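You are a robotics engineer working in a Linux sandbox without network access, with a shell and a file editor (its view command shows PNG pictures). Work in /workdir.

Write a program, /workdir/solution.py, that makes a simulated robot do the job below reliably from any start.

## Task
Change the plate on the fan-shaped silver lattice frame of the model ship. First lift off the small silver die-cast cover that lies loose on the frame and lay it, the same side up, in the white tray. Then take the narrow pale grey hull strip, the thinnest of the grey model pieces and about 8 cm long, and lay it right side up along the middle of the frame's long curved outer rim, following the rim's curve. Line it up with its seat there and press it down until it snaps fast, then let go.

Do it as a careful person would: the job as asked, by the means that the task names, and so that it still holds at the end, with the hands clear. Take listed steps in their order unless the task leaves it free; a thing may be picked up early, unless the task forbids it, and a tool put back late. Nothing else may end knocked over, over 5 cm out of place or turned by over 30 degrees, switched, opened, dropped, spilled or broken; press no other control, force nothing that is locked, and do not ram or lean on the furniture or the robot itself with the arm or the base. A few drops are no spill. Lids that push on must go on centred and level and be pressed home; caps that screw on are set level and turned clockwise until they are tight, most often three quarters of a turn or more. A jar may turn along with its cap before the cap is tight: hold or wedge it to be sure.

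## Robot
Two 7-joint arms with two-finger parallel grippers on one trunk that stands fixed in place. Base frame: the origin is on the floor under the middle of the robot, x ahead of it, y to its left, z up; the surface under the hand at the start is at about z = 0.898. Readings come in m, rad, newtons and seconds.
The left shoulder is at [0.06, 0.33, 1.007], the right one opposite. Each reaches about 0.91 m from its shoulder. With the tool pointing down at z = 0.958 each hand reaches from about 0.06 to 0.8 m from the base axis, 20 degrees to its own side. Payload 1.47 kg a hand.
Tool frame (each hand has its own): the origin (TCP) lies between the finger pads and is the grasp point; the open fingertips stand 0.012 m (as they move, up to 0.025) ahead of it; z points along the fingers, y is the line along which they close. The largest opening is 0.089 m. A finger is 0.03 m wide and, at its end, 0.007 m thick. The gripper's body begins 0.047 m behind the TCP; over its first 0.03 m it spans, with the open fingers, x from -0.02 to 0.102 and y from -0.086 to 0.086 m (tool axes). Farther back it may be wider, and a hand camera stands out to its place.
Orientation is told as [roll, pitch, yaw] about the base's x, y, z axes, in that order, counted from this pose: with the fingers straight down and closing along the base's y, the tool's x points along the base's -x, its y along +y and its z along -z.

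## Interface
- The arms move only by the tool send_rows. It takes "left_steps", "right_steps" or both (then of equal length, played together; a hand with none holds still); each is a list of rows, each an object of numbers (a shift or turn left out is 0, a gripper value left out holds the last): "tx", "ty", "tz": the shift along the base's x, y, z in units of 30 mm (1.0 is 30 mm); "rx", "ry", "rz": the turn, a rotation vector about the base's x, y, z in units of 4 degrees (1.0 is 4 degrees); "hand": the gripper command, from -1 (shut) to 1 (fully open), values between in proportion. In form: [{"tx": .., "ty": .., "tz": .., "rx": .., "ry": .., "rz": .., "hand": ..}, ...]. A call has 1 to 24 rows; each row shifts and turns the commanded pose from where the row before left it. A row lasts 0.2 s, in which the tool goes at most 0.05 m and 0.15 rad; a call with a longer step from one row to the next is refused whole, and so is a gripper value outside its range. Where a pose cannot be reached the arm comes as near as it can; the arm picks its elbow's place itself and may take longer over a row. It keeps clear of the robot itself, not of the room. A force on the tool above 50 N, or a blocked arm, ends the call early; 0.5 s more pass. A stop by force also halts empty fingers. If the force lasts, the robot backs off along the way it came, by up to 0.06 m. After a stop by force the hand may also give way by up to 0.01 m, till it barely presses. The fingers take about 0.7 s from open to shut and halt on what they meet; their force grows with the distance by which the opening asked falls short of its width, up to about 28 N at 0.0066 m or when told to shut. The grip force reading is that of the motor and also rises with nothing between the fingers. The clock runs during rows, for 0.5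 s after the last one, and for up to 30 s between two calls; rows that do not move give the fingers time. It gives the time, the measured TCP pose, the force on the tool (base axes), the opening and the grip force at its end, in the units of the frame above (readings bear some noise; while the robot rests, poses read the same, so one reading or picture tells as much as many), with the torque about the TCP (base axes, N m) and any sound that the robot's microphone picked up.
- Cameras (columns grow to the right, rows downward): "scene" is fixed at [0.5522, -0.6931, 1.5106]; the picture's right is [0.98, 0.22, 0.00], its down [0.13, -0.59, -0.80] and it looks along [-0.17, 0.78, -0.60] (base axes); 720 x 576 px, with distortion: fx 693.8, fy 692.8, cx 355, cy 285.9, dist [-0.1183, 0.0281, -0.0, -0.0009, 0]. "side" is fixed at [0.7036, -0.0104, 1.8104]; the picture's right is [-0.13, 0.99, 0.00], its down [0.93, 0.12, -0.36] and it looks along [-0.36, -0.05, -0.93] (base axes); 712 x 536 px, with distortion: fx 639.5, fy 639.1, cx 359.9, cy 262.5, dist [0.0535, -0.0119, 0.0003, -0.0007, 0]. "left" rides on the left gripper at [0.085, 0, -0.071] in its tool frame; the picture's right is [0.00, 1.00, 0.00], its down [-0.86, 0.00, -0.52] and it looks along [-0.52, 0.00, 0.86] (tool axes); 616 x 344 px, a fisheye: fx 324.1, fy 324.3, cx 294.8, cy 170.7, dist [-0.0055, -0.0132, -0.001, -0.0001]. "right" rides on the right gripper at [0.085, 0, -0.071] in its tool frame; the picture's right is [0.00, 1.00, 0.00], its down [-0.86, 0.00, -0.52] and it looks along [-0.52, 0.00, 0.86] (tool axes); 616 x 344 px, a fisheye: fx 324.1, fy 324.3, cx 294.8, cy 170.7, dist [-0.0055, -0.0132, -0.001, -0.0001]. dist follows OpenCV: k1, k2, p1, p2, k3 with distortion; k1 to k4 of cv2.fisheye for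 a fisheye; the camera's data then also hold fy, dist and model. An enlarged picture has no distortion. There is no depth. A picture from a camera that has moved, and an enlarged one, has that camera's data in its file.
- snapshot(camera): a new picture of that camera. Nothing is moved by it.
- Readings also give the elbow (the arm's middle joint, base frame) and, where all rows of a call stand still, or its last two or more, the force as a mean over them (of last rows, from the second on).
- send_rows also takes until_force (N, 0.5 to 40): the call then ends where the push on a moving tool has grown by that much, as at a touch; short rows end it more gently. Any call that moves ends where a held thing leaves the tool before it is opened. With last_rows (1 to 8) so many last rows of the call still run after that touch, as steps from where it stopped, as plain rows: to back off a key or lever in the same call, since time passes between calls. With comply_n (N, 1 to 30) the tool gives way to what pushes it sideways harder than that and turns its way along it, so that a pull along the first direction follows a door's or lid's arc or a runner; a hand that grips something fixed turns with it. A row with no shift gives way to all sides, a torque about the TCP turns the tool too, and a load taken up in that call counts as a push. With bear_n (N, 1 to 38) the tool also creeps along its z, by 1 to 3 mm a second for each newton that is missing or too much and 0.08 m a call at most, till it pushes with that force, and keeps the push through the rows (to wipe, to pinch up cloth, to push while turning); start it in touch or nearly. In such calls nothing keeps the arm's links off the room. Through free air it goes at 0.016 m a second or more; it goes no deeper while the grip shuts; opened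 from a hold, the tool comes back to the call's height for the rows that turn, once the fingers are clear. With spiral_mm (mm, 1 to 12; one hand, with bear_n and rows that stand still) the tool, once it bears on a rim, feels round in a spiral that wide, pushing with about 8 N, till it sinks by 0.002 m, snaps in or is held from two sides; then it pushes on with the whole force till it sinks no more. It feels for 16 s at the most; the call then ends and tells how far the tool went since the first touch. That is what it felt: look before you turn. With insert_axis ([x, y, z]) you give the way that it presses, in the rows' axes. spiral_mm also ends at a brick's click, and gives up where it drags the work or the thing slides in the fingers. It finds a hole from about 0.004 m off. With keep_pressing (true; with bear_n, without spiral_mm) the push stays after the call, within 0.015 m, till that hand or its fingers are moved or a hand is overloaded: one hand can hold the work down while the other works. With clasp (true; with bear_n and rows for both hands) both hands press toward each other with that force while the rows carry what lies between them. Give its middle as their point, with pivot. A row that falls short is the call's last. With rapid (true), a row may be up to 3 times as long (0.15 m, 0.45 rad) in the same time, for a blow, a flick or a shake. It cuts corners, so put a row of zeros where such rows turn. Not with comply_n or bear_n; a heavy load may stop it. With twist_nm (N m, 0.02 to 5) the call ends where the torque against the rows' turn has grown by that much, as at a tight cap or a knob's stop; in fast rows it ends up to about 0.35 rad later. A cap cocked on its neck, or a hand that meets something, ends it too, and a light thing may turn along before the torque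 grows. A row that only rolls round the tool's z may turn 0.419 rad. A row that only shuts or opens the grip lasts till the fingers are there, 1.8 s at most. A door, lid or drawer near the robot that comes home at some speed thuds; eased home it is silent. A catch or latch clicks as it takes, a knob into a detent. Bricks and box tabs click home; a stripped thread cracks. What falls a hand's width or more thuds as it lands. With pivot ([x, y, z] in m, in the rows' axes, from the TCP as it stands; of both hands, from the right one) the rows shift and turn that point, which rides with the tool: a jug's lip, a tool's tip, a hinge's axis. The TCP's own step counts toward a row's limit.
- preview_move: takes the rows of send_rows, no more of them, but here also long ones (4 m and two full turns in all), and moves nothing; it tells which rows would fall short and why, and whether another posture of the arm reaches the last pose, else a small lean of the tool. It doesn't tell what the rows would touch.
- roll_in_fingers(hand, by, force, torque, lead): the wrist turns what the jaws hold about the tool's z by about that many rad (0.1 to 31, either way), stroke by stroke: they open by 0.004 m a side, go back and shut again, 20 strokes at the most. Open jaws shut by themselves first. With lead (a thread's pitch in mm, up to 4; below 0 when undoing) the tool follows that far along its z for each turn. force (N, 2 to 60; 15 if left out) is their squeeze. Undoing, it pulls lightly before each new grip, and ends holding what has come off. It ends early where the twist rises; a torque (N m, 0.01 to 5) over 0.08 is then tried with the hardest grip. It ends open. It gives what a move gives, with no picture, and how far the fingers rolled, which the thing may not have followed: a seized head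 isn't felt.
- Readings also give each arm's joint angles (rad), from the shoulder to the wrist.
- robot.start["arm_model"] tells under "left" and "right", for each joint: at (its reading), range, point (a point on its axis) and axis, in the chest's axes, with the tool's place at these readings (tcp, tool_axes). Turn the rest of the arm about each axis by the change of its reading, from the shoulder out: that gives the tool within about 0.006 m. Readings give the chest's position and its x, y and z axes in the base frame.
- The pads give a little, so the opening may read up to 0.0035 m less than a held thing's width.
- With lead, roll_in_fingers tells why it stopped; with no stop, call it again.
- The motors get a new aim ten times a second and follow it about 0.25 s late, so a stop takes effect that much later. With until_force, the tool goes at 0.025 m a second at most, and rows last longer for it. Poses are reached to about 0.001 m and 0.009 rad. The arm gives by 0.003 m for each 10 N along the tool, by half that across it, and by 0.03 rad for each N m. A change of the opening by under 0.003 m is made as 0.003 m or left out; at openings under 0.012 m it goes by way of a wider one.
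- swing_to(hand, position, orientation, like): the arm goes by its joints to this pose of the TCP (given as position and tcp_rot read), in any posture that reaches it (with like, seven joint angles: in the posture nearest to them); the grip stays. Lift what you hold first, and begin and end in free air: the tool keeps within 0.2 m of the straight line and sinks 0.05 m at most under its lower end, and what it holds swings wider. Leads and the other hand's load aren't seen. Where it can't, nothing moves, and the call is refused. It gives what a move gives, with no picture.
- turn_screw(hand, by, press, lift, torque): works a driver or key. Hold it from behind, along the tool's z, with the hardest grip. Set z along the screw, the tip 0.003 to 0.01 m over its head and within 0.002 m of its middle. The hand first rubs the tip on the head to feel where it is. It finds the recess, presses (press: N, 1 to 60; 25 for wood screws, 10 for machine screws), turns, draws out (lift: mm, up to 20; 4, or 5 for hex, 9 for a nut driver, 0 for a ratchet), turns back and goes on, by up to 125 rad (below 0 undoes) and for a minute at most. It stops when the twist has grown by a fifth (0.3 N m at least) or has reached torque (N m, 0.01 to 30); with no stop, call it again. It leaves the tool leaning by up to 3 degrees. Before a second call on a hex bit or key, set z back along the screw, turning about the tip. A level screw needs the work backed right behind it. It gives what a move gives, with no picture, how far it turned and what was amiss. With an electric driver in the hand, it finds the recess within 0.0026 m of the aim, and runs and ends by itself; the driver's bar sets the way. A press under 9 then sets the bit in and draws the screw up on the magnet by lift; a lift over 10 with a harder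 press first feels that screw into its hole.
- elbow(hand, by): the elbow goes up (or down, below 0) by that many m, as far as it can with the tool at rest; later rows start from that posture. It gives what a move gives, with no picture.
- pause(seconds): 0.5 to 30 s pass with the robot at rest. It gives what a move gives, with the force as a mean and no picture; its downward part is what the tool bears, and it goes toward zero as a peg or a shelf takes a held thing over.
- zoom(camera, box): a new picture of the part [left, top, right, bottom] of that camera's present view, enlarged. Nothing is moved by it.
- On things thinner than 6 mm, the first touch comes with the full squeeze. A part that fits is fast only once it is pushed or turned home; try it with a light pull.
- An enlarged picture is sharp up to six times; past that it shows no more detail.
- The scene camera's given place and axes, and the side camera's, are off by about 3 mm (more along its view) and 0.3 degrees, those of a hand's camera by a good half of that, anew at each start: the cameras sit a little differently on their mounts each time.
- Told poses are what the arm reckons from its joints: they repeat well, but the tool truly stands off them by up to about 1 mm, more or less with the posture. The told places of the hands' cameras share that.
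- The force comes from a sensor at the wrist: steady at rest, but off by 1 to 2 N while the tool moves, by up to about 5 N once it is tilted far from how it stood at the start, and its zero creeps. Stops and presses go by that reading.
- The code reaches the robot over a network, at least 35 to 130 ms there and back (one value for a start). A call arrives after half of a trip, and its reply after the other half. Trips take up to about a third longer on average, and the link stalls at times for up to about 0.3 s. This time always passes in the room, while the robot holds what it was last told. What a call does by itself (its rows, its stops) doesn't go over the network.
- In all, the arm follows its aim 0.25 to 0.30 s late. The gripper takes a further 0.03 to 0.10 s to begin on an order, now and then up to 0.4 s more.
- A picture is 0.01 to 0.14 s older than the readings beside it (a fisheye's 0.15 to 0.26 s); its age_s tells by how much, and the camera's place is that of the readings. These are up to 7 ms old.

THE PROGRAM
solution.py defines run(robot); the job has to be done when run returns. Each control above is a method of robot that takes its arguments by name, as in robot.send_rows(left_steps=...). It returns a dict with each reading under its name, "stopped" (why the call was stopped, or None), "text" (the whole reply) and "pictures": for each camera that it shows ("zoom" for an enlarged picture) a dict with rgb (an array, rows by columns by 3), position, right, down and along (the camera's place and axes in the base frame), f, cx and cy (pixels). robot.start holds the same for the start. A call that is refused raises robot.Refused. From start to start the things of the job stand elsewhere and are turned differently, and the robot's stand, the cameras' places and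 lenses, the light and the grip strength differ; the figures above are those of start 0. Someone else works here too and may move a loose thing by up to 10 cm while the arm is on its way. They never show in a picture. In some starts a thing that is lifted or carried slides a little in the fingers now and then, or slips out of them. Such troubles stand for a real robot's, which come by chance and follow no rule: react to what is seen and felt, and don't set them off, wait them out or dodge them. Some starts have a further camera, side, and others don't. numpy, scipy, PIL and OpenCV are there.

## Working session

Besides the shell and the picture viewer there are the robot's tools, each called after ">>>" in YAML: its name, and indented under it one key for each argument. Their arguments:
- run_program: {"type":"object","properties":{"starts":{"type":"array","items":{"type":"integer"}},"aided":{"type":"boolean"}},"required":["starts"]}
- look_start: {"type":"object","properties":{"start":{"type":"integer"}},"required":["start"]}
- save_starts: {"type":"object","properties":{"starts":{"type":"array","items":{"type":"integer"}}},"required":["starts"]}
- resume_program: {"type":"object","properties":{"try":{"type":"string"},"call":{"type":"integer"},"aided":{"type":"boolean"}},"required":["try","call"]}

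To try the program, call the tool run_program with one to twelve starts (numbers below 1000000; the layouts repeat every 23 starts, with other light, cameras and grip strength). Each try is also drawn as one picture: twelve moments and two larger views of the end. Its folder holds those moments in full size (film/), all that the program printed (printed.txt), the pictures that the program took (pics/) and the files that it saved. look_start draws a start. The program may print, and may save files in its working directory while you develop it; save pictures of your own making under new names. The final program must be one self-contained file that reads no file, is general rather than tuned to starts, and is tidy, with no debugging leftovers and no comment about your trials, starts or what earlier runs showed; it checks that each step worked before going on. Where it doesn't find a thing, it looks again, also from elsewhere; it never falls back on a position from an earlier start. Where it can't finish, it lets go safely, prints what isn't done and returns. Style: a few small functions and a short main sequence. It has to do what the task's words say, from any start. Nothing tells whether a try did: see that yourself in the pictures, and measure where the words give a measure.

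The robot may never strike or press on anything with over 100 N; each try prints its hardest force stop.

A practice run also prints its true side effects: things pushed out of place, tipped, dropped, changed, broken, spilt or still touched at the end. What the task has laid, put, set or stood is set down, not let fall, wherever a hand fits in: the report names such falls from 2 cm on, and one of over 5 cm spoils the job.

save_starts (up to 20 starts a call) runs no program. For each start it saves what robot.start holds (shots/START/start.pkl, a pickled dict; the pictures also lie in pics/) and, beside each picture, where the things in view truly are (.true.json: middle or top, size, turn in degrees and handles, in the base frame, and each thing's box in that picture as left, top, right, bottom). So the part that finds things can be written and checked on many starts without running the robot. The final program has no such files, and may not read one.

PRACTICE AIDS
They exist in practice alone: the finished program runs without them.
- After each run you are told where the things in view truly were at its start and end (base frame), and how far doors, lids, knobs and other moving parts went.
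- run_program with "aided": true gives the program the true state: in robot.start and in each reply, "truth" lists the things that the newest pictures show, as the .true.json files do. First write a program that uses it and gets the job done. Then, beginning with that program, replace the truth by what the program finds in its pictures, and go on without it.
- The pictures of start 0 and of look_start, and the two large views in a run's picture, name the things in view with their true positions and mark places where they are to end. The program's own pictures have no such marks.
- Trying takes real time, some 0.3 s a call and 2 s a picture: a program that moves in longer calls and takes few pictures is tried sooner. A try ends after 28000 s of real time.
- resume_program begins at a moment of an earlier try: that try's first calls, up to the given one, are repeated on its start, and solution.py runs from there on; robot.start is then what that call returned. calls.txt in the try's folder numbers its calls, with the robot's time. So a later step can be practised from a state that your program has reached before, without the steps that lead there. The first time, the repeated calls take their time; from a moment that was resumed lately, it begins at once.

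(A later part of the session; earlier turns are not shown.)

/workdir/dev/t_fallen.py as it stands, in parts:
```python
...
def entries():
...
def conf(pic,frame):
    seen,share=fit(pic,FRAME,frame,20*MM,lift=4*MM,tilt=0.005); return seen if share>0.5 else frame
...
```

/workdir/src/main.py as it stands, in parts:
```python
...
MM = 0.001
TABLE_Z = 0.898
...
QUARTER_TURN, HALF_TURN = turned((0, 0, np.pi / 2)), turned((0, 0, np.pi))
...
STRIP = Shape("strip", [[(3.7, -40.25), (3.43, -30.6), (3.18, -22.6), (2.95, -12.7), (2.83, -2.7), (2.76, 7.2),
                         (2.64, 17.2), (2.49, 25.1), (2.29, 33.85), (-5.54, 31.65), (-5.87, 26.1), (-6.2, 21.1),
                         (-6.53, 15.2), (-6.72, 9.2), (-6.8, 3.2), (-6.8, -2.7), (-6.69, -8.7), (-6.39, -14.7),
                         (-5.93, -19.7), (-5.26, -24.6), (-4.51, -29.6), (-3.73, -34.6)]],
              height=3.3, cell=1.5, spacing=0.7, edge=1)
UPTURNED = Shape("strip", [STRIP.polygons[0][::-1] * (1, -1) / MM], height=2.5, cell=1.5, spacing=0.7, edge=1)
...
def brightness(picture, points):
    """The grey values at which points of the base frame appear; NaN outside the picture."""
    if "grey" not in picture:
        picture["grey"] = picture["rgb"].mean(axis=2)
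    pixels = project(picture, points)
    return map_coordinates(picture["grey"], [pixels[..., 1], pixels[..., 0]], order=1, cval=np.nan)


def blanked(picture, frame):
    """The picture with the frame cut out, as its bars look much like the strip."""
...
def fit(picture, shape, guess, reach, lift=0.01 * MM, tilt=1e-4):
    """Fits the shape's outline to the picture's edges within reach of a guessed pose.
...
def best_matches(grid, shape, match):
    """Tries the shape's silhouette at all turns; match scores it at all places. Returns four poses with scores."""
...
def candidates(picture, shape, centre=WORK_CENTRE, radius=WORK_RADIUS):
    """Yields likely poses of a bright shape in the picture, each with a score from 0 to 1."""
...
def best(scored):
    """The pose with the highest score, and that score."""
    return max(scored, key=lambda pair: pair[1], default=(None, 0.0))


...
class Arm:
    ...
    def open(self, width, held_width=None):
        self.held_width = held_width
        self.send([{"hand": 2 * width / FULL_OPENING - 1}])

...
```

```bash
cd /workdir && cat src/c_task.py && cat dev/tail.py
```

```text
# ---------------------------------------------------------------- the cover

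def spot_cover(bench, arm, tray, place, height):
    """Looks down on a place from this height. Returns the cover's pose near it, or None."""
    arm.hover(place, height)
    return find_cover(bench.look(arm.side), bench.confirm(arm.side, TRAY, tray)[0], place)


def locate_cover(bench, arm, tray, place):
    """Looks for the cover at a place and, failing that, round about it."""
    arm.rise(TABLE_Z + 0.085)
    arm.open(FULL_OPENING)
    for x, y in ((0, 0), (0.08, 0), (-0.08, 0), (0, 0.08), (0, -0.08)):
        cover = spot_cover(bench, arm, tray, shifted(x, y) @ level(place), 0.16)
        if cover is not None:
            return cover
    raise Unfinished("the cover is nowhere to be seen")


def lies_in_tray(cover, tray):
    ends = np.array([(cover @ shifted(y=end))[:3, 3] for end in (-40 * MM, 40 * MM)])
    return inside_tray(tray, ends).min() > 6 * MM


def pick_cover(bench, arm, tray, cover):
    """Checks the cover's place from close by and grips it by its long sides."""
    arm.open(42 * MM)
    cover = spot_cover(bench, arm, tray, arm.grip_pose(cover), 0.09)
    if cover is None:
        raise Missed
    hand = arm.leaning(at_height(arm.grip_pose(cover), TABLE_Z + TRAY.height + FINGER_LENGTH + 4 * MM))
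    arm.move(at_height(hand, hand[2, 3] + 20 * MM))
    arm.move(hand, 10 * MM)
    arm.touch_down()
    arm.rise(arm.z + 3.5 * MM)
    arm.grip(COVER_WIDTH, COVER_WIDTH)


def lay_in_tray(bench, arm, tray):
    """Carries the cover to the tray, end first, and sets it on the floor; or puts it back if the tray has gone."""
    z = arm.z + COVER_LIFT
    arm.rise(z, 8 * MM)
    aside = pose_at(arm.pose[:3, 3], yaw_of(arm.grip_pose(tray @ QUARTER_TURN)))
    arm.move(aside)
    arm.move(arm.leaning(pose_at((*tray[:2, 3], z), yaw_of(aside))), 25 * MM)
    seen, there = bench.confirm(arm.side, TRAY, tray)
    if there:
        arm.move(arm.leaning(at_height(arm.grip_pose(seen), z)))
        arm.touch_down()
        arm.let_go()
    else:
        arm.move(aside, 25 * MM)
        arm.set_down(arm.taken_at)


def move_cover(bench):
    place = bench.locate(FRAME) @ shifted(x=-0.07)
    for _ in range(8):
        tray = bench.locate(TRAY)
        arm = bench.nearer_arm(place, tray)
        cover = locate_cover(bench, arm, tray, arm.grip_pose(place))
        if lies_in_tray(cover, tray):
            return
        try:
            pick_cover(bench, arm, tray, cover)
            lay_in_tray(bench, arm, tray)
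        except Missed:
            arm.let_go()
        place = arm.pose @ QUARTER_TURN
    raise Unfinished("the cover is not in the tray")


# ---------------------------------------------------------------- the strip

def spot_strip(bench, camera, frame, place):
    """Takes a closer look round a place. Returns the strip's pose there, or None, and the outline that it shows."""
    picture = bench.zoom(camera, place)
    found, score = best(((pose, shape), score) for view in (picture, blanked(picture, frame))
                        for shape in (STRIP, UPTURNED) for pose, score in candidates(view, shape, place[:2, 3], 0.075))
    return found if score > 0.65 else (None, None)


def search_strip(bench, frame):
    """The strip's pose at the likeliest place that passes a closer look, or None."""
    frames = {camera: bench.confirm(camera, FRAME, frame)[0] for camera in bench.cameras}
    places = [(score, place, camera) for camera in bench.cameras
              for place, score in candidates(blanked(bench.look(camera), frames[camera]), STRIP)]
    for _, place, camera in sorted(places, key=lambda entry: -entry[0])[:6]:
        strip, _ = spot_strip(bench, camera, frames[camera], place)
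        if strip is not None:
            return level(strip)
    return None


def grip_spot(strip, frame):
    """Where to grip the strip, and whether it lies clear of the frame.

    On the frame, that is where the fingers reach the table between the bars or, failing that, the raised end.
    """
    middle = level(strip) @ shifted(x=-2 * MM)
    bars = (FRAME.points @ frame[:3, :3].T + frame[:3, 3] - middle[:3, 3]) @ middle[:3, :2]
    free = [along for along in np.arange(-8, 9) * 3 * MM if np.abs(bars - (0, along)).max(axis=1).min() > 18 * MM]
    support = np.median([y for x, y in bars if abs(x) < 5 * MM and abs(y) < 37 * MM] or [0])
    along = min(free, key=abs, default=np.clip(support + np.copysign(12 * MM, support), -27 * MM, 27 * MM))
    return middle @ shifted(y=along), len(free) == 17


def pick_strip(bench, arm, strip, frame):
    """Checks the strip's place from close by and grips it by its long edges, as deep as the fingers go.

    Returns its pose in the hand and its outline, or None twice if it didn't lie flat on the table.
    """
    turn = yaw_of(frame) - yaw_of(strip)
    arm.open(24 * MM)
    arm.hover(arm.grip_pose(strip, turn), 0.058)
    frame, _ = bench.confirm(arm.side, FRAME, frame)
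    seen, shape = spot_strip(bench, arm.side, frame, strip)
    if seen is None or distance(seen, strip) > 25 * MM:
        raise Missed
    spot, clear = grip_spot(seen, frame)
    if not clear:
        arm.open(16 * MM)
    arm.move(at_height(arm.grip_pose(spot, turn), TABLE_Z + FINGER_LENGTH + 20 * MM), 10 * MM)
    arm.touch_down()
    arm.send([{"tz": -0.6 * MM / 0.03}])
    arm.grip(STRIP_WIDTH, 3.7 * MM)
    return (np.linalg.inv(arm.pose) @ seen, shape) if clear and arm.tips[2] < TABLE_Z + 2 * MM else (None, None)


def pitched(place, along, height, degrees):
    """The hand's pose, pitched with its camera up, with the fingers' lower corner so many mm along and over a place."""
    corner = at_height(place, TABLE_Z + height * MM) @ shifted(x=along * MM)
    return corner @ turned((0, np.radians(degrees), 0)) @ shifted(x=-15 * MM, z=FINGER_LENGTH)


def rest_on_spokes(arm, frame, side, held):
    """Lays the upturned strip across the two outer spokes on one side, its blunt end jutting out.

    Returns its place, with x pointing to that end.
    """
    between = frame @ shifted(x=-RADII[-1] * MM) @ turned((0, 0, side * np.radians(22.5))) @ shifted(x=180 * MM)
    rest = level(between @ turned((0, 0, side * np.pi / 2)) @ shifted(x=14 * MM))
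    arm.set_down(pose_at(rest[:3, 3], yaw_of(rest @ QUARTER_TURN) - yaw_of(held)))
    return rest


def turn_over(arm, rest, place):
    """Takes the resting strip deep between the fingers, swings it end over end and draws it flat at a place."""
    arm.open(20 * MM)
    arm.move(pitched(rest, 22, 60, 66))
    arm.move(pitched(rest, 22, 5, 66), 8 * MM)
    arm.grip(8.5 * MM, 3 * MM)
    arm.move(pitched(rest, 22, 15, 66), 4 * MM)
    arm.move(pitched(place, 30, 15, 66), 20 * MM)
    swing = [(30, 15 - a / 7 + 64 * np.sin(np.radians(a)), 66 - a) for a in range(8, 113, 8)]
    arm.follow([pitched(place, *way) for way in [*swing, *np.linspace(swing[-1], (-25, 24, -28), 9)[1:]]])
    arm.let_go()


def sight_seat(bench, arm, frame, held):
    """Holds the strip over a dark cell beside its seat, and measures it and the seat's holes in one picture.

    Returns the frame's pose and the hand's pose that puts the pegs over the holes, or None twice.
    """
    arm.rise(CARRY_Z, 4 * MM)
    for _ in range(4):
        view = level(frame @ shifted(x=-31 * MM) @ SEAT @ np.linalg.inv(held))
        arm.move(at_height(view, CARRY_Z), 20 * MM)
        seen, there = bench.confirm(arm.side, FRAME, frame)
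        if there and distance(seen, frame) < 6 * MM:
            picture = bench.zoom(arm.side, arm.pose @ held)
            holes, holes_share = fit(picture, HOLES, level(seen) @ SEAT, 2 * MM, lift=2 * MM)
            over_holes = arm.z - arm.taken_at[2, 3] + STRIP.height - HOLES.height
            strip, strip_share = fit(picture, STRIP, at_height(arm.pose @ held, holes[2, 3] + over_holes), 6 * MM)
            if holes_share > 0.6 and strip_share > 0.4:
                return seen, level(holes @ np.linalg.inv(strip) @ arm.pose)
        frame = seen if there else bench.search(FRAME)
        if frame is None:
            break
    return None, None


def strip_on_seat(bench, arm, frame):
    """Whether the hand's camera shows the strip lying where its seat is."""
    frame, _ = fit(bench.look(arm.side), FRAME, frame, 12 * MM, lift=2 * MM, tilt=0.005)
    seat = frame @ SEAT @ shifted(z=1.5 * MM)
    strip, share = fit(bench.zoom(arm.side, seat), STRIP, seat, 2 * MM)
    return share > 0.3 and distance(strip, seat) < 3 * MM


def work_in(arm):
    """Presses ever harder till it snaps, easing the work to and fro so that the pegs find the holes' middle."""
    touched, inward = arm.tips, (arm.shoulder - arm.pose[:3, 3])[:2] / arm.stretch(arm.pose)
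    for force in (12, 18, 25, 32):
        for way in (inward, -inward):
            tx, ty = way * 1.2 * MM / 0.03
            for _ in range(force // 2):
                if arm.send([{"tx": tx, "ty": ty}, {}, {}], bear_n=force) or arm.snapped:
                    return
                if (arm.tips - touched)[:2] @ way > 1 * MM:
                    break


def press_home(arm, above):
    """Presses on the strip with the shut fingertips. Tells whether it was heard to snap."""
    arm.open(0)
    arm.move(above, 15 * MM)
    arm.touch_down(TABLE_Z + 5 * MM)
    work_in(arm)
    arm.rise(TABLE_Z + 0.085)
    arm.open(24 * MM)
    return arm.snapped


def seat_strip(bench, arm, frame, held):
    """Lays the held strip with its pegs in their holes and presses it home. Tells whether it sits fast."""
    frame, goal = sight_seat(bench, arm, frame, held)
    if goal is None:
        arm.set_down(arm.taken_at)
        return False
    above = at_height(goal, arm.taken_at[2, 3] + HOLES.height + 6 * MM)
    arm.move(above, 10 * MM)
    arm.touch_down(TABLE_Z + 5 * MM)
    arm.let_go()
    return strip_on_seat(bench, arm, frame) and press_home(arm, above) and strip_on_seat(bench, arm, frame)


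def mount_strip(bench):
    home = None
    for _ in range(16):
        frame = bench.locate(FRAME)
        strip = bench.locate(STRIP, lambda: search_strip(bench, frame))
        home = strip if home is None else home
        arm = bench.nearer_arm(strip, frame, home)
        try:
            held, shape = pick_strip(bench, arm, strip, frame)
            if held is None:
                arm.set_down(arm.grip_pose(home))
            elif shape is UPTURNED:
                side = np.sign((home - frame)[:3, 3] @ frame[:3, 1])
                rest = rest_on_spokes(arm, frame, side, held)
                arm = bench.nearer_arm(home)
                turn_over(arm, rest, pose_at(home[:3, 3], yaw_of(frame) + side * np.pi / 2))
            elif seat_strip(bench, arm, frame, held):
                return
        except Missed:
            arm.let_go()
            arm.open(FULL_OPENING)
            arm.hover(level(arm.pose), 0.12)
        if arm.snapped:
            break
    raise Unfinished("the strip is not fast on the rim")


def run(robot):
    bench = Bench(robot)
    try:
        move_cover(bench)
        mount_strip(bench)
    except Unfinished as trouble:
        print("Not done:", trouble)
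    for arm in bench.arms:
        arm.park()


# ======================================================== dev logging
import sys as _sys
def _fmt(p):
    return 'None' if p is None else '(%.1f %.1f %.1f | %.2f %.2f %.2f)' % (*(p[:3,3]*1000), *Rotation.from_matrix(p[:3,:3]).as_euler('xyz',degrees=True))
_N=[0]; _SEEN={}
class _Spy:
    def __init__(s, r): s.r=r; s.start=r.start; s.Refused=r.Refused; s.tr(r.start)
    def tr(s, r):
        for t in r.get('truth', []):
            if t['name'] in ('narrow hull strip','die-cast hull cover','metal ship frame','parts tray'):
                v=(t.get('centre',t.get('top')),t.get('yaw'),t.get('tilt'))
                if t['name']=='parts tray': v=(v[0][:2],v[1])
                if _SEEN.get(t['name'])!=v: _SEEN[t['name']]=v; print('      TRUE',t['name'],v)
    def __getattr__(s, name):
        def call(**kw):
            r=getattr(s.r,name)(**kw); _N[0]+=1
            who=[f.f_code.co_name for f in (_sys._getframe(i) for i in range(1,4))]
            if name=='send_rows':
                side='left' if 'left_steps' in kw else 'right'
                o={k:v for k,v in kw.items() if not k.endswith('_steps')}
                print('%3d %5.1f %s %s n=%d %s p=%s rot=%s F=%s op=%.1f g=%.0f %s %s'%(_N[0],r['clock'],side[0].upper(),'<'.join(who[1:]),len(kw[side+'_steps']),o or '',
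                    np.round(np.array(r[side+'_position'])*1000,1).tolist(),np.round(np.degrees(r[side+'_tcp_rot']),1).tolist(),r[side+'_contact_force'],r[side+'_opening']*1000,r[side+'_grip_force'],
                    ('STOP '+r['stopped'].split('): ')[-1][:(14 if 'changed by as much' in r['stopped'] else 120)]) if r['stopped'] else '',{k:v for k,v in r.items() if 'heard' in k or 'went' in k or 'short' in k} or ''))
            else: print('%3d %s %s'%(_N[0],name,kw))
            s.tr(r)
            return r
        return call
_fit,_cand,_run=fit,candidates,run
def fit(picture, shape, guess, *a, **k):
    r=_fit(picture, shape, guess, *a, **k)
    if _sys._getframe(1).f_code.co_name not in ('<genexpr>','<listcomp>'): print('      fit',shape.name,_fmt(guess),'->',_fmt(r[0]),'%.2f'%r[1])
    return r
def candidates(picture, shape, *a, **k):
    r=list(_cand(picture, shape, *a, **k)); q=sorted(r,key=lambda p:-p[1])
    if q and (a or q[0][1]>0.4): print('      find'+('Z' if a else '')+('b' if np.isnan(picture.get('grey',0)).any() else ''),'UPT' if shape is UPTURNED else shape.name,_fmt(q[0][0]),' '.join('%.2f'%s for p,s in q[:2]))
    return r
_find_cover,_bm=find_cover,best_matches
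def best_matches(grid,shape,match):
    r=_bm(grid,shape,match); _SEEN['bm']=r; return r
def find_cover(*a):
    r=_find_cover(*a); print('      find_cover',_fmt(r),['%.2f@%.0f,%.0f'%(s,*(p[:2,3]*1000)) for p,s in _SEEN['bm'][:3]]); return r
def run(robot):
    import io, contextlib, traceback
    buf=io.StringIO()
    try:
        with contextlib.redirect_stdout(buf): _run(_Spy(robot))
    finally:
        open('log.txt','w').write(buf.getvalue())
        for l in buf.getvalue().splitlines():
            if l.startswith('Not done'): print(l)
        print('slips',buf.getvalue().count('left the tool'))
```

View /workdir/start0/pics/000_scene.png

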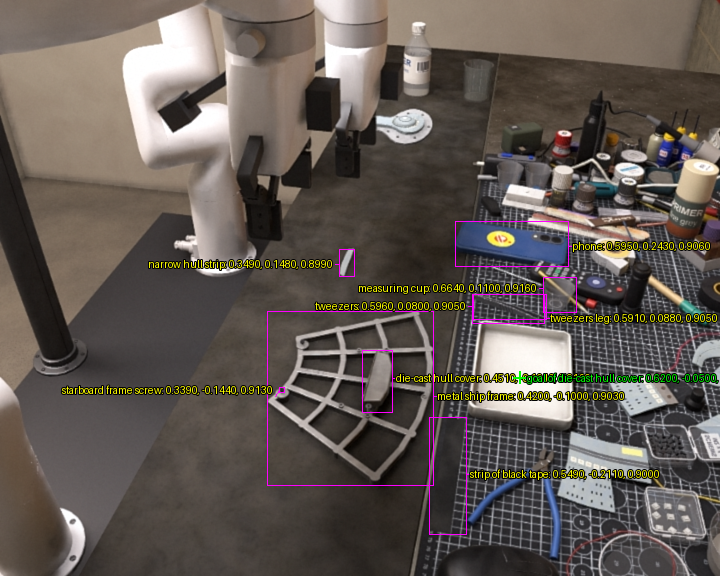

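```bash
cd /workdir && cat dev/t_fallen.py && cat dev/x_mount.py dev/x_fallen.py dev/x_cycle.py && cat dev/view.py && cat dev/ev.sh dev/lg.sh dev/sum.sh && ls runs | tail -30
```

```text
import pickle,glob,sys
exec(open('/workdir/dev/view.py').read())
from multiprocessing import Pool
def entries():
    out=[]
    for f in sorted(glob.glob('/workdir/runs/*/fallen.pkl')):
        last=None
        for k,e in enumerate(pickle.load(open(f,'rb'))):
            c=e['truth'][0]
            if last is not None and np.linalg.norm(np.subtract(c,last))<0.003: continue
            last=c; e['name']='%s/%d'%(f.split('start')[1].split('/')[0],k); out.append(e)
    return out
def conf(pic,frame):
    seen,share=fit(pic,FRAME,frame,20*MM,lift=4*MM,tilt=0.005); return seen if share>0.5 else frame
def cands(picture, shape, centre, radius, lift, tilt):
    grid, view = top_view(picture, TABLE_Z + shape.height, centre, radius, shape.cell)
    view += 3 * (np.indices(view.shape).sum(axis=0) % 2)
    for guess, likeness in best_matches(grid, shape, lambda s: cv2.matchTemplate(view, s, cv2.TM_CCOEFF_NORMED)):
        pose, share = best(fit(picture, shape, start, 3 * shape.cell, lift=lift, tilt=tilt) for start in (guess, guess @ HALF_TURN))
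        yield pose, share, likeness
def one(i):
    e=E[i]; c=np.array(e['truth'][0]); out=[]
    for cam in ('near',e['side'],'scene'):
        fr=conf(e['full'][cam],e['frame']); z=e['zoom'][cam]; row=[]
        for tilt in (0.005,0.1):
            for view in (z,blanked(z,fr)):
                r=[(s*l**.5,s,l,sh is UPTURNED,np.linalg.norm(p[:2,3]-c[:2])<0.016) for sh in (STRIP,UPTURNED) for p,s,l in cands(view,sh,c[:2],0.075,3*MM,tilt)]
                t=max([x for x in r if x[4]],default=(0,0,0,0,0)); f=max([x[0] for x in r if not x[4]],default=0)
                row.append('%2.0f,%2.0f%s/%2.0f'%(t[1]*99,t[2]*99,' ' if t[3]==(e['truth'][2]>90) else '!',f*99))
        out.append(' '.join(row))
    return '%-6s %3d %4.1f '%(e['name'],e['truth'][2],(c[2]-TABLE_Z)*1000)+' | '.join(out)
if __name__=='__main__':
    cv2.setNumThreads(1); E=entries()
    with Pool() as p: print('\n'.join(p.map(one,range(len(E)))))

import pickle
def _bench(robot):
    st=pickle.load(open('/workdir/shots/0/start.pkl','rb'))
    s=dict(robot.start); s['arm_model']=st['arm_model']; s['pictures']={k:None for k in ('scene','left','right')}
    robot.start=s
    b=Bench(robot); b.pictures.clear(); return b
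def _run(robot):
    bench=_bench(robot)
    try: mount_strip(bench)
    except Unfinished as t: print('Not done',t)
    for arm in bench.arms: arm.park()
    bench.look('scene')

import pickle, zlib
def truth(bench):
    for c in ('left','right'): bench.look(c)
    return _SEEN['narrow hull strip']
def keep(p): return {k:v for k,v in p.items() if k!='grey'}
def _run(robot):
    bench=Bench(robot); rng=np.random.default_rng(zlib.crc32(robot.start['pictures']['scene']['rgb'].tobytes()))
    move_cover(bench)
    frame = bench.locate(FRAME); home=strip=bench.locate(STRIP, lambda: search_strip(bench, frame))
    arm=bench.nearer_arm(frame,home); data=[]
    for k in range(12):
        try:
            try:
                held,shape=pick_strip(bench,arm,strip,frame); note='picked'
            except Missed:
                if arm.held_width: raise
                note='UNSEEN'; f,_=bench.confirm(arm.side,FRAME,frame)
                spot,clear=grip_spot(strip@shifted(x=2*MM),f); arm.open(16*MM)
                arm.move(at_height(arm.grip_pose(spot), TABLE_Z + FINGER_LENGTH + 20 * MM), 10 * MM); arm.touch_down(); arm.grip(STRIP_WIDTH, 3.7 * MM)
            note+=' depth %.1f op %.1f'%((arm.tips[2]-TABLE_Z)*1000,arm.opening*1000)
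            arm.rise(arm.z+19*MM,4*MM)
            if _SEEN['narrow hull strip'][0][2]>0.9225 or abs(_SEEN['narrow hull strip'][2]-90)<80:
                arm.set_down(arm.grip_pose(home)); note+=' -> home %s'%(truth(bench),); kind='home'
            else:
                kind=rng.choice(['sight','seat','any','any'])
                place={'sight':frame@shifted(x=-33*MM),'seat':frame@SEAT@shifted(*rng.uniform(-7,7,2)*MM),
                       'any':frame@shifted(rng.uniform(-0.12,0),rng.uniform(-0.02,0.13))@turned((0,0,rng.normal()*0.6))}[kind]
                hand=at_height(arm.grip_pose(place@turned((0,0,rng.normal()*0.1))),arm.z)
                arm.move(hand,20*MM)
                tip=hand@shifted(z=-FINGER_LENGTH)
                arm.move(shifted(z=4*MM)@tip@turned((rng.choice([-0.5,0,0.5]),0,0))@shifted(z=FINGER_LENGTH))
                arm.open(30*MM)
        except Missed:
            note+=' MISSED op %.1f'%(arm.opening*1000); kind='slip'
        arm.let_go(); arm.open(FULL_OPENING); arm.hover(level(arm.pose),0.12)
        c,yaw,tilt=truth(bench); strip=pose_at(c,np.radians(yaw+90)); hand=arm.pose
        frame=bench.locate(FRAME); entry=dict(truth=(c,yaw,tilt),frame=frame,side=arm.side,hand=hand,kind=kind,full={},zoom={})
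        for cam in bench.cameras:
            entry['full'][cam]=keep(bench.look(cam))
            if cam in ('scene','side',arm.side): entry['zoom'][cam]=keep(bench.zoom(cam,strip))
        arm.open(24*MM); arm.hover(arm.grip_pose(strip),0.058)
        entry['full']['near']=keep(bench.look(arm.side)); entry['zoom']['near']=keep(bench.zoom(arm.side,strip))
        data.append(entry); print('##',k,note,'|',kind,(c,yaw,tilt))
        pickle.dump(data,open('fallen.pkl','wb'))

def truth(bench):
    bench.look('left'); bench.look('right')
    return _SEEN['narrow hull strip']
def _run(robot):
    bench=Bench(robot); home=None
    for k in range(10):
        frame = bench.locate(FRAME)
        strip = bench.locate(STRIP, lambda: search_strip(bench, frame))
        home = strip if home is None else home
        arm = bench.nearer_arm(home); before=_SEEN['narrow hull strip']; stage='pick'
        try:
            held, shape = pick_strip(bench, arm, strip, frame)
            if held is None:
                arm.set_down(arm.grip_pose(home)); stage='home'
            else:
                side = np.sign((home - frame)[:3, 3] @ frame[:3, 1]); stage='rest'
                if k%4>=2:
                    arm.rise(CARRY_Z,4*MM); arm.move(arm.pose@turned((0,0,-np.pi if wrap(yaw_of(arm.pose),2.4)>2.4 else np.pi))) if shape is STRIP else None
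                rest = rest_on_spokes(arm, frame, side)
                end='blunt' if (((arm.pose@held)[:3,1]@rest[:3,0])>0)==(shape is STRIP) else 'pointed'
                stage='turn '+end
                turn_over(arm, rest, pose_at(home[:3, 3], yaw_of(frame) + side * np.pi / 2)); stage='ok '+end
        except Missed:
            stage='MISSED '+stage+' @%.0f'%np.degrees(arm.reply[arm.side+'_tcp_rot'][1])
            arm.let_go(); arm.open(FULL_OPENING)
        arm.hover(arm.grip_pose(home), 0.12)
        print('##',k,stage,before,'->',truth(bench))
import json,sys,glob,os
exec(open('/workdir/src/main.py').read())
def load(p):
    c=json.load(open(p.replace('.png','.json')))
    for k in ['position','right','down','along','dist']:
        if k in c: c[k]=np.array(c[k])
    c['rgb']=cv2.imread(p)[...,::-1].copy(); return c
def fmt(p):
    return 'None' if p is None else '(%.2f %.2f %.2f | %.2f %.2f %.2f)' % (*(p[:3,3]*1000), *Rotation.from_matrix(p[:3,:3]).as_euler('xyz',degrees=True))
def draw(pic,*pairs,scale=1):
    im=cv2.resize(pic['rgb'][...,::-1].copy(),None,fx=scale,fy=scale,interpolation=cv2.INTER_CUBIC)
    for shape,pose in pairs:
        if pose is None: continue
        P=shape.points@pose[:3,:3].T+pose[:3,3]; N=shape.normals@pose[:3,:3].T
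        pixel=np.linalg.norm(pose[:3,3]-pic['position'])/pic['f']; fin=max(1e-3,2.5*pixel)
        off,clear,seen=edge_offsets(pic,P,N,fin,0.7*pixel)
        for (u,v),o,c in zip(project(pic,P),off,clear):
            if abs(u)<5000 and abs(v)<5000: cv2.circle(im,(int(((u+.5)*scale-.5)*16),int(((v+.5)*scale-.5)*16)),16,(0,255,0) if c and abs(o)<0.3*fin else (0,0,255),-1,cv2.LINE_AA,4)
    return im
def sheet(out,ims,cols):
    H=max(i.shape[0] for i in ims); W=max(i.shape[1] for i in ims); rows=(len(ims)+cols-1)//cols
    M=np.zeros((rows*H,cols*W,3),np.uint8)
    for k,i in enumerate(ims): M[k//cols*H:k//cols*H+i.shape[0],k%cols*W:k%cols*W+i.shape[1]]=i
    cv2.imwrite(out,M)
#!/bin/sh
# events only
sh /workdir/dev/lg.sh $1 | grep -E "TRUE strip|left the tool|heard|Not done|findZ|##|g=[12][0-9].*zzz" | sed 's/; the comm.*//; s/ p=\[.*op=/ op=/; s/STOP the held thing //; s/ | [-0-9.]* [-0-9.]* / | /' | awk '/findZ/{ if($NF=="" )next; sc=$(NF-1); if(sc+0>b+0){b=sc; l=$0}; z=1; next} {if(z){print l; z=0; b=0}; print}' | cut -c1-110
#!/bin/sh
# compact log
sed -e 's/send<//' -e 's/  */ /g' -e 's/die-cast hull //; s/narrow hull //; s/metal ship //; s/parts //' -e "s/{'until_force': 2.5}//" -e 's/the force on t//' -e 's/, /,/g' runs/$1/log.txt | cut -c1-220
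#!/bin/sh
# one block per start: the seating and anything unusual
python3 /workdir/dev/sum.py "$@"
033_start28
033_start29
033_start30
034_start23
035_start26
036_start23
037_start26
038_start28
039_start0
040_start24
040_start31
040_start32
040_start33
040_start34
040_start45
041_start34
042_start32
043_start32
044_start32
045_start32
046_start32
047_start32
048_start7
049_start32
050_start0
050_start7
051_start46
051_start48
051_start51
051_start53
```

```bash
cd /workdir && rm -rf src_v3 && cp -r src src_v3 && cat > dev/t_fallen2.py <<'EOF'
import pickle,glob,sys
exec(open('/workdir/dev/t_fallen.py').read().split("def one")[0])
from scipy.ndimage import distance_transform_edt
def cands2(picture, shape, centre, radius, fill, tilt):
    axis = np.arange(-radius, radius, shape.cell); z=TABLE_Z+shape.height
    grid = np.stack(np.broadcast_arrays(centre[0] + axis, centre[1] + axis[:, None], z), axis=-1)
    view = brightness(picture, grid)
    if fill:
        d,idx=distance_transform_edt(np.isnan(view),return_indices=True); view=np.where(d<=fill,view[tuple(idx)],np.nan)
    view=np.float32(np.nan_to_num(view, nan=np.nanpercentile(picture["grey"], 25)))
    view += 3 * (np.indices(view.shape).sum(axis=0) % 2)
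    for guess, likeness in best_matches(grid, shape, lambda s: cv2.matchTemplate(view, s, cv2.TM_CCOEFF_NORMED)):
        pose, share = best(fit(picture, shape, start, 3 * shape.cell, lift=3*MM, tilt=tilt) for start in (guess, guess @ HALF_TURN))
        yield pose, share, likeness
def one(i):
    e=E[i]; c=np.array(e['truth'][0]); out=[]
    for cam in ('near',e['side'],'scene'):
        fr=conf(e['full'][cam],e['frame']); z=e['zoom'][cam]; row=[]
        for view,fill in ((z,0),(blanked(z,fr),0),(blanked(z,fr),7)):
            r=[(s*l**.5,s,l,sh is UPTURNED,np.linalg.norm(p[:2,3]-c[:2])<0.016) for sh in (STRIP,UPTURNED) for p,s,l in cands2(view,sh,c[:2],0.075,fill,0.1)]
            t=max([x for x in r if x[4]],default=(0,0,0,0,0)); f=max([x[0] for x in r if not x[4]],default=0)
            row.append('%2.0f%s/%2.0f'%(t[0]*99,' ' if t[3]==(e['truth'][2]>90) else '!',f*99))
        # coarse
        if cam!='near':
            full=blanked(e['full'][cam],fr); r=list(candidates(full,STRIP))
            t=max([s for p,s in r if np.linalg.norm(p[:2,3]-c[:2])<0.04],default=0); row.append('c%2.0f#%d'%(t*99,sum(s>t for p,s in r)))
        out.append(' '.join(row))
    return '%-6s %3d %4.1f '%(e['name'],e['truth'][2],(c[2]-TABLE_Z)*1000)+' | '.join(out)
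if __name__=='__main__':
    cv2.setNumThreads(1); E=entries()
    with Pool() as p: print('\n'.join(p.map(one,range(len(E)))))
EOF
time python3 dev/t_fallen2.py
```

```text
46/0   170  8.0  0!/48 72 / 6 76 / 0 |  0!/49 80 /47 86 /49 c66#0 | 31 /51 77 / 0 85 / 1 c70#1
46/1   178  1.0 91 / 0 91 / 0 91 /20 | 92 / 0 92 / 0 92 / 0 c80#0 | 92 / 0 92 / 0 92 / 0 c93#0
46/2   170  7.0 74 /46 68 /21 73 /43 | 72 /35 83 /44 77 /42 c65#0 | 72 /46 76 /23 78 /24 c 0#4
46/3   178  1.0 92 / 0 92 / 0 92 /19 | 94 / 0 94 / 0 94 / 0 c78#0 | 94 / 0 94 / 0 94 / 0 c90#0
46/4   177 10.0 73 /47 38 /37 49 /44 |  0!/51 68 / 1 71 / 0 c38#0 | 69 /50 76 / 0 82 / 4 c 0#4
46/5   169  8.0 71 /46 73 / 0 82 / 0 | 74 /51 80 / 0 88 /14 c58#0 | 39 /48 23 / 9 29 /22 c 0#4
46/6   178  1.0 92 / 0 92 / 0 92 /18 | 93 / 0 93 / 0 93 / 0 c80#0 | 93 / 0 93 / 0 93 / 0 c91#0
46/7   169  8.0 76 /48 72 /24 75 /29 | 74 /49 83 /47 90 /37 c66#0 |  0!/49 81 /58 76 /25 c 0#4
46/8   178  1.0 92 / 0 92 / 0 92 /17 | 94 / 0 94 / 0 94 / 0 c82#0 | 92 / 4 92 / 4 92 / 1 c92#0
46/9   169  8.0 72 /46 78 /46 89 /31 | 80 /53 81 /39 89 /35 c63#0 | 73 /45 80 /54 86 /59 c74#0
46/10  178  1.0 92 /20 92 /20 92 /20 | 93 / 0 93 / 0 93 / 0 c79#0 | 91 / 0 91 / 0 91 / 0 c92#0
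46/11  178  1.0  0!/61 72 /61 67 /57 |  0!/52 79 /52 76 /52 c66#0 |  0!/45 80 /41 78 /41 c 0#4
48/0   178  1.0 87 /39 87 / 5 87 / 4 | 87 /53 91 / 0 91 / 0 c83#0 | 84 /51 88 / 0 87 / 0 c92#0
48/1   177 10.0 77 /45 74 / 1 87 / 0 | 79 /42 80 / 0 89 / 1 c61#0 | 80 /54 55 / 0 62!/ 9 c 0#4
48/2   178  1.0 90 / 0 90 / 0 90 /17 | 92 / 0 92 / 0 92 / 0 c83#0 | 91 / 7 91 / 7 91 / 7 c94#0
48/3   166  9.0 54 /51 66 / 0 46 / 2 | 79 /44 78 / 1 86 / 1 c45#0 | 76 /50 64 /15 73 /11 c 0#4
48/4   178  1.0 91 /22 91 /22 91 /22 | 93 / 0 93 / 0 93 / 0 c79#0 | 91 / 0 91 / 0 91 / 0 c89#0
48/5   167  9.0 57 /49 65 / 7 46 / 1 | 80 /40 80 / 1 89 / 2 c52#0 | 51 /53 46 / 1 53 /12 c 0#4
48/6   178  1.0 93 /14 93 /14 93 /16 | 94 / 0 94 / 0 94 / 0 c83#0 | 90 / 7 90 / 7 90 / 7 c94#0
48/7   160  9.0  0!/49 66 /19 65 /14 |  0!/45 66!/ 1 71!/ 1 c57#0 |  0!/44 61!/ 4 65!/ 3 c 0#4
48/8     0  1.0 96 / 0 96 / 0 96 /19 | 95 / 0 95 / 0 95 / 0 c96#0 | 95 / 3 95 / 3 95 / 0 c97#0
48/9    16  8.0 65 /49 68 / 4 52 / 5 | 56 /44 70 / 3 55 / 8 c49#0 | 79 /54 72 /11 70 /12 c 0#4
48/10  178  1.0 89 / 0 89 / 0 89 / 0 | 92 / 0 92 / 0 92 / 0 c85#0 | 91 / 6 91 / 6 91 / 5 c92#0
48/11  163  7.0 64 /44 87 / 1 85 /31 |  0!/44 86 / 2 86 / 0 c60#0 | 56!/48 86 / 2 82 / 2 c75#0
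51/0   177 10.0  0!/53 49 /14 49 /14 |  0!/44 56 / 0 53 / 3 c46#0 |  0!/48 33 / 3 37!/13 c 0#4
51/1   177 10.0 64 /48 77 / 8 85 /12 | 41!/60 80 / 6 91 / 6 c72#0 | 70 /47 36!/35 42 / 5 c 0#4
51/2   178  1.0 90 / 0 90 / 0 90 /19 | 92 / 0 92 / 0 92 / 0 c79#0 | 80 / 0 80 / 0 80 / 0 c67#0
51/3     0  1.0 84 /53 93 /35 90 /35 | 81 /56 96 /40 94 /31 c96#0 | 82 /41 96 /40 95 /41 c92#0
51/4    14 10.0 64 /45 50 / 0 54 / 0 | 55!/46 80 / 0 89 / 3 c75#0 |  0 /62 30!/28 47 /31 c 0#4
51/5    14 10.0 61 /52 40 / 0 44 /10 | 79 /46 57 / 0 65 / 1 c41#1 | 67 /63 22 /25 39 /33 c 0#4
53/0     0  1.0 48!/49 86 /38 81 /25 | 67 /47 89 / 0 86 / 1 c91#0 | 79 /47 87 /42 84 / 9 c 0#4
real	0m57.515s
user	1m51.391s
sys	0m1.409s
```

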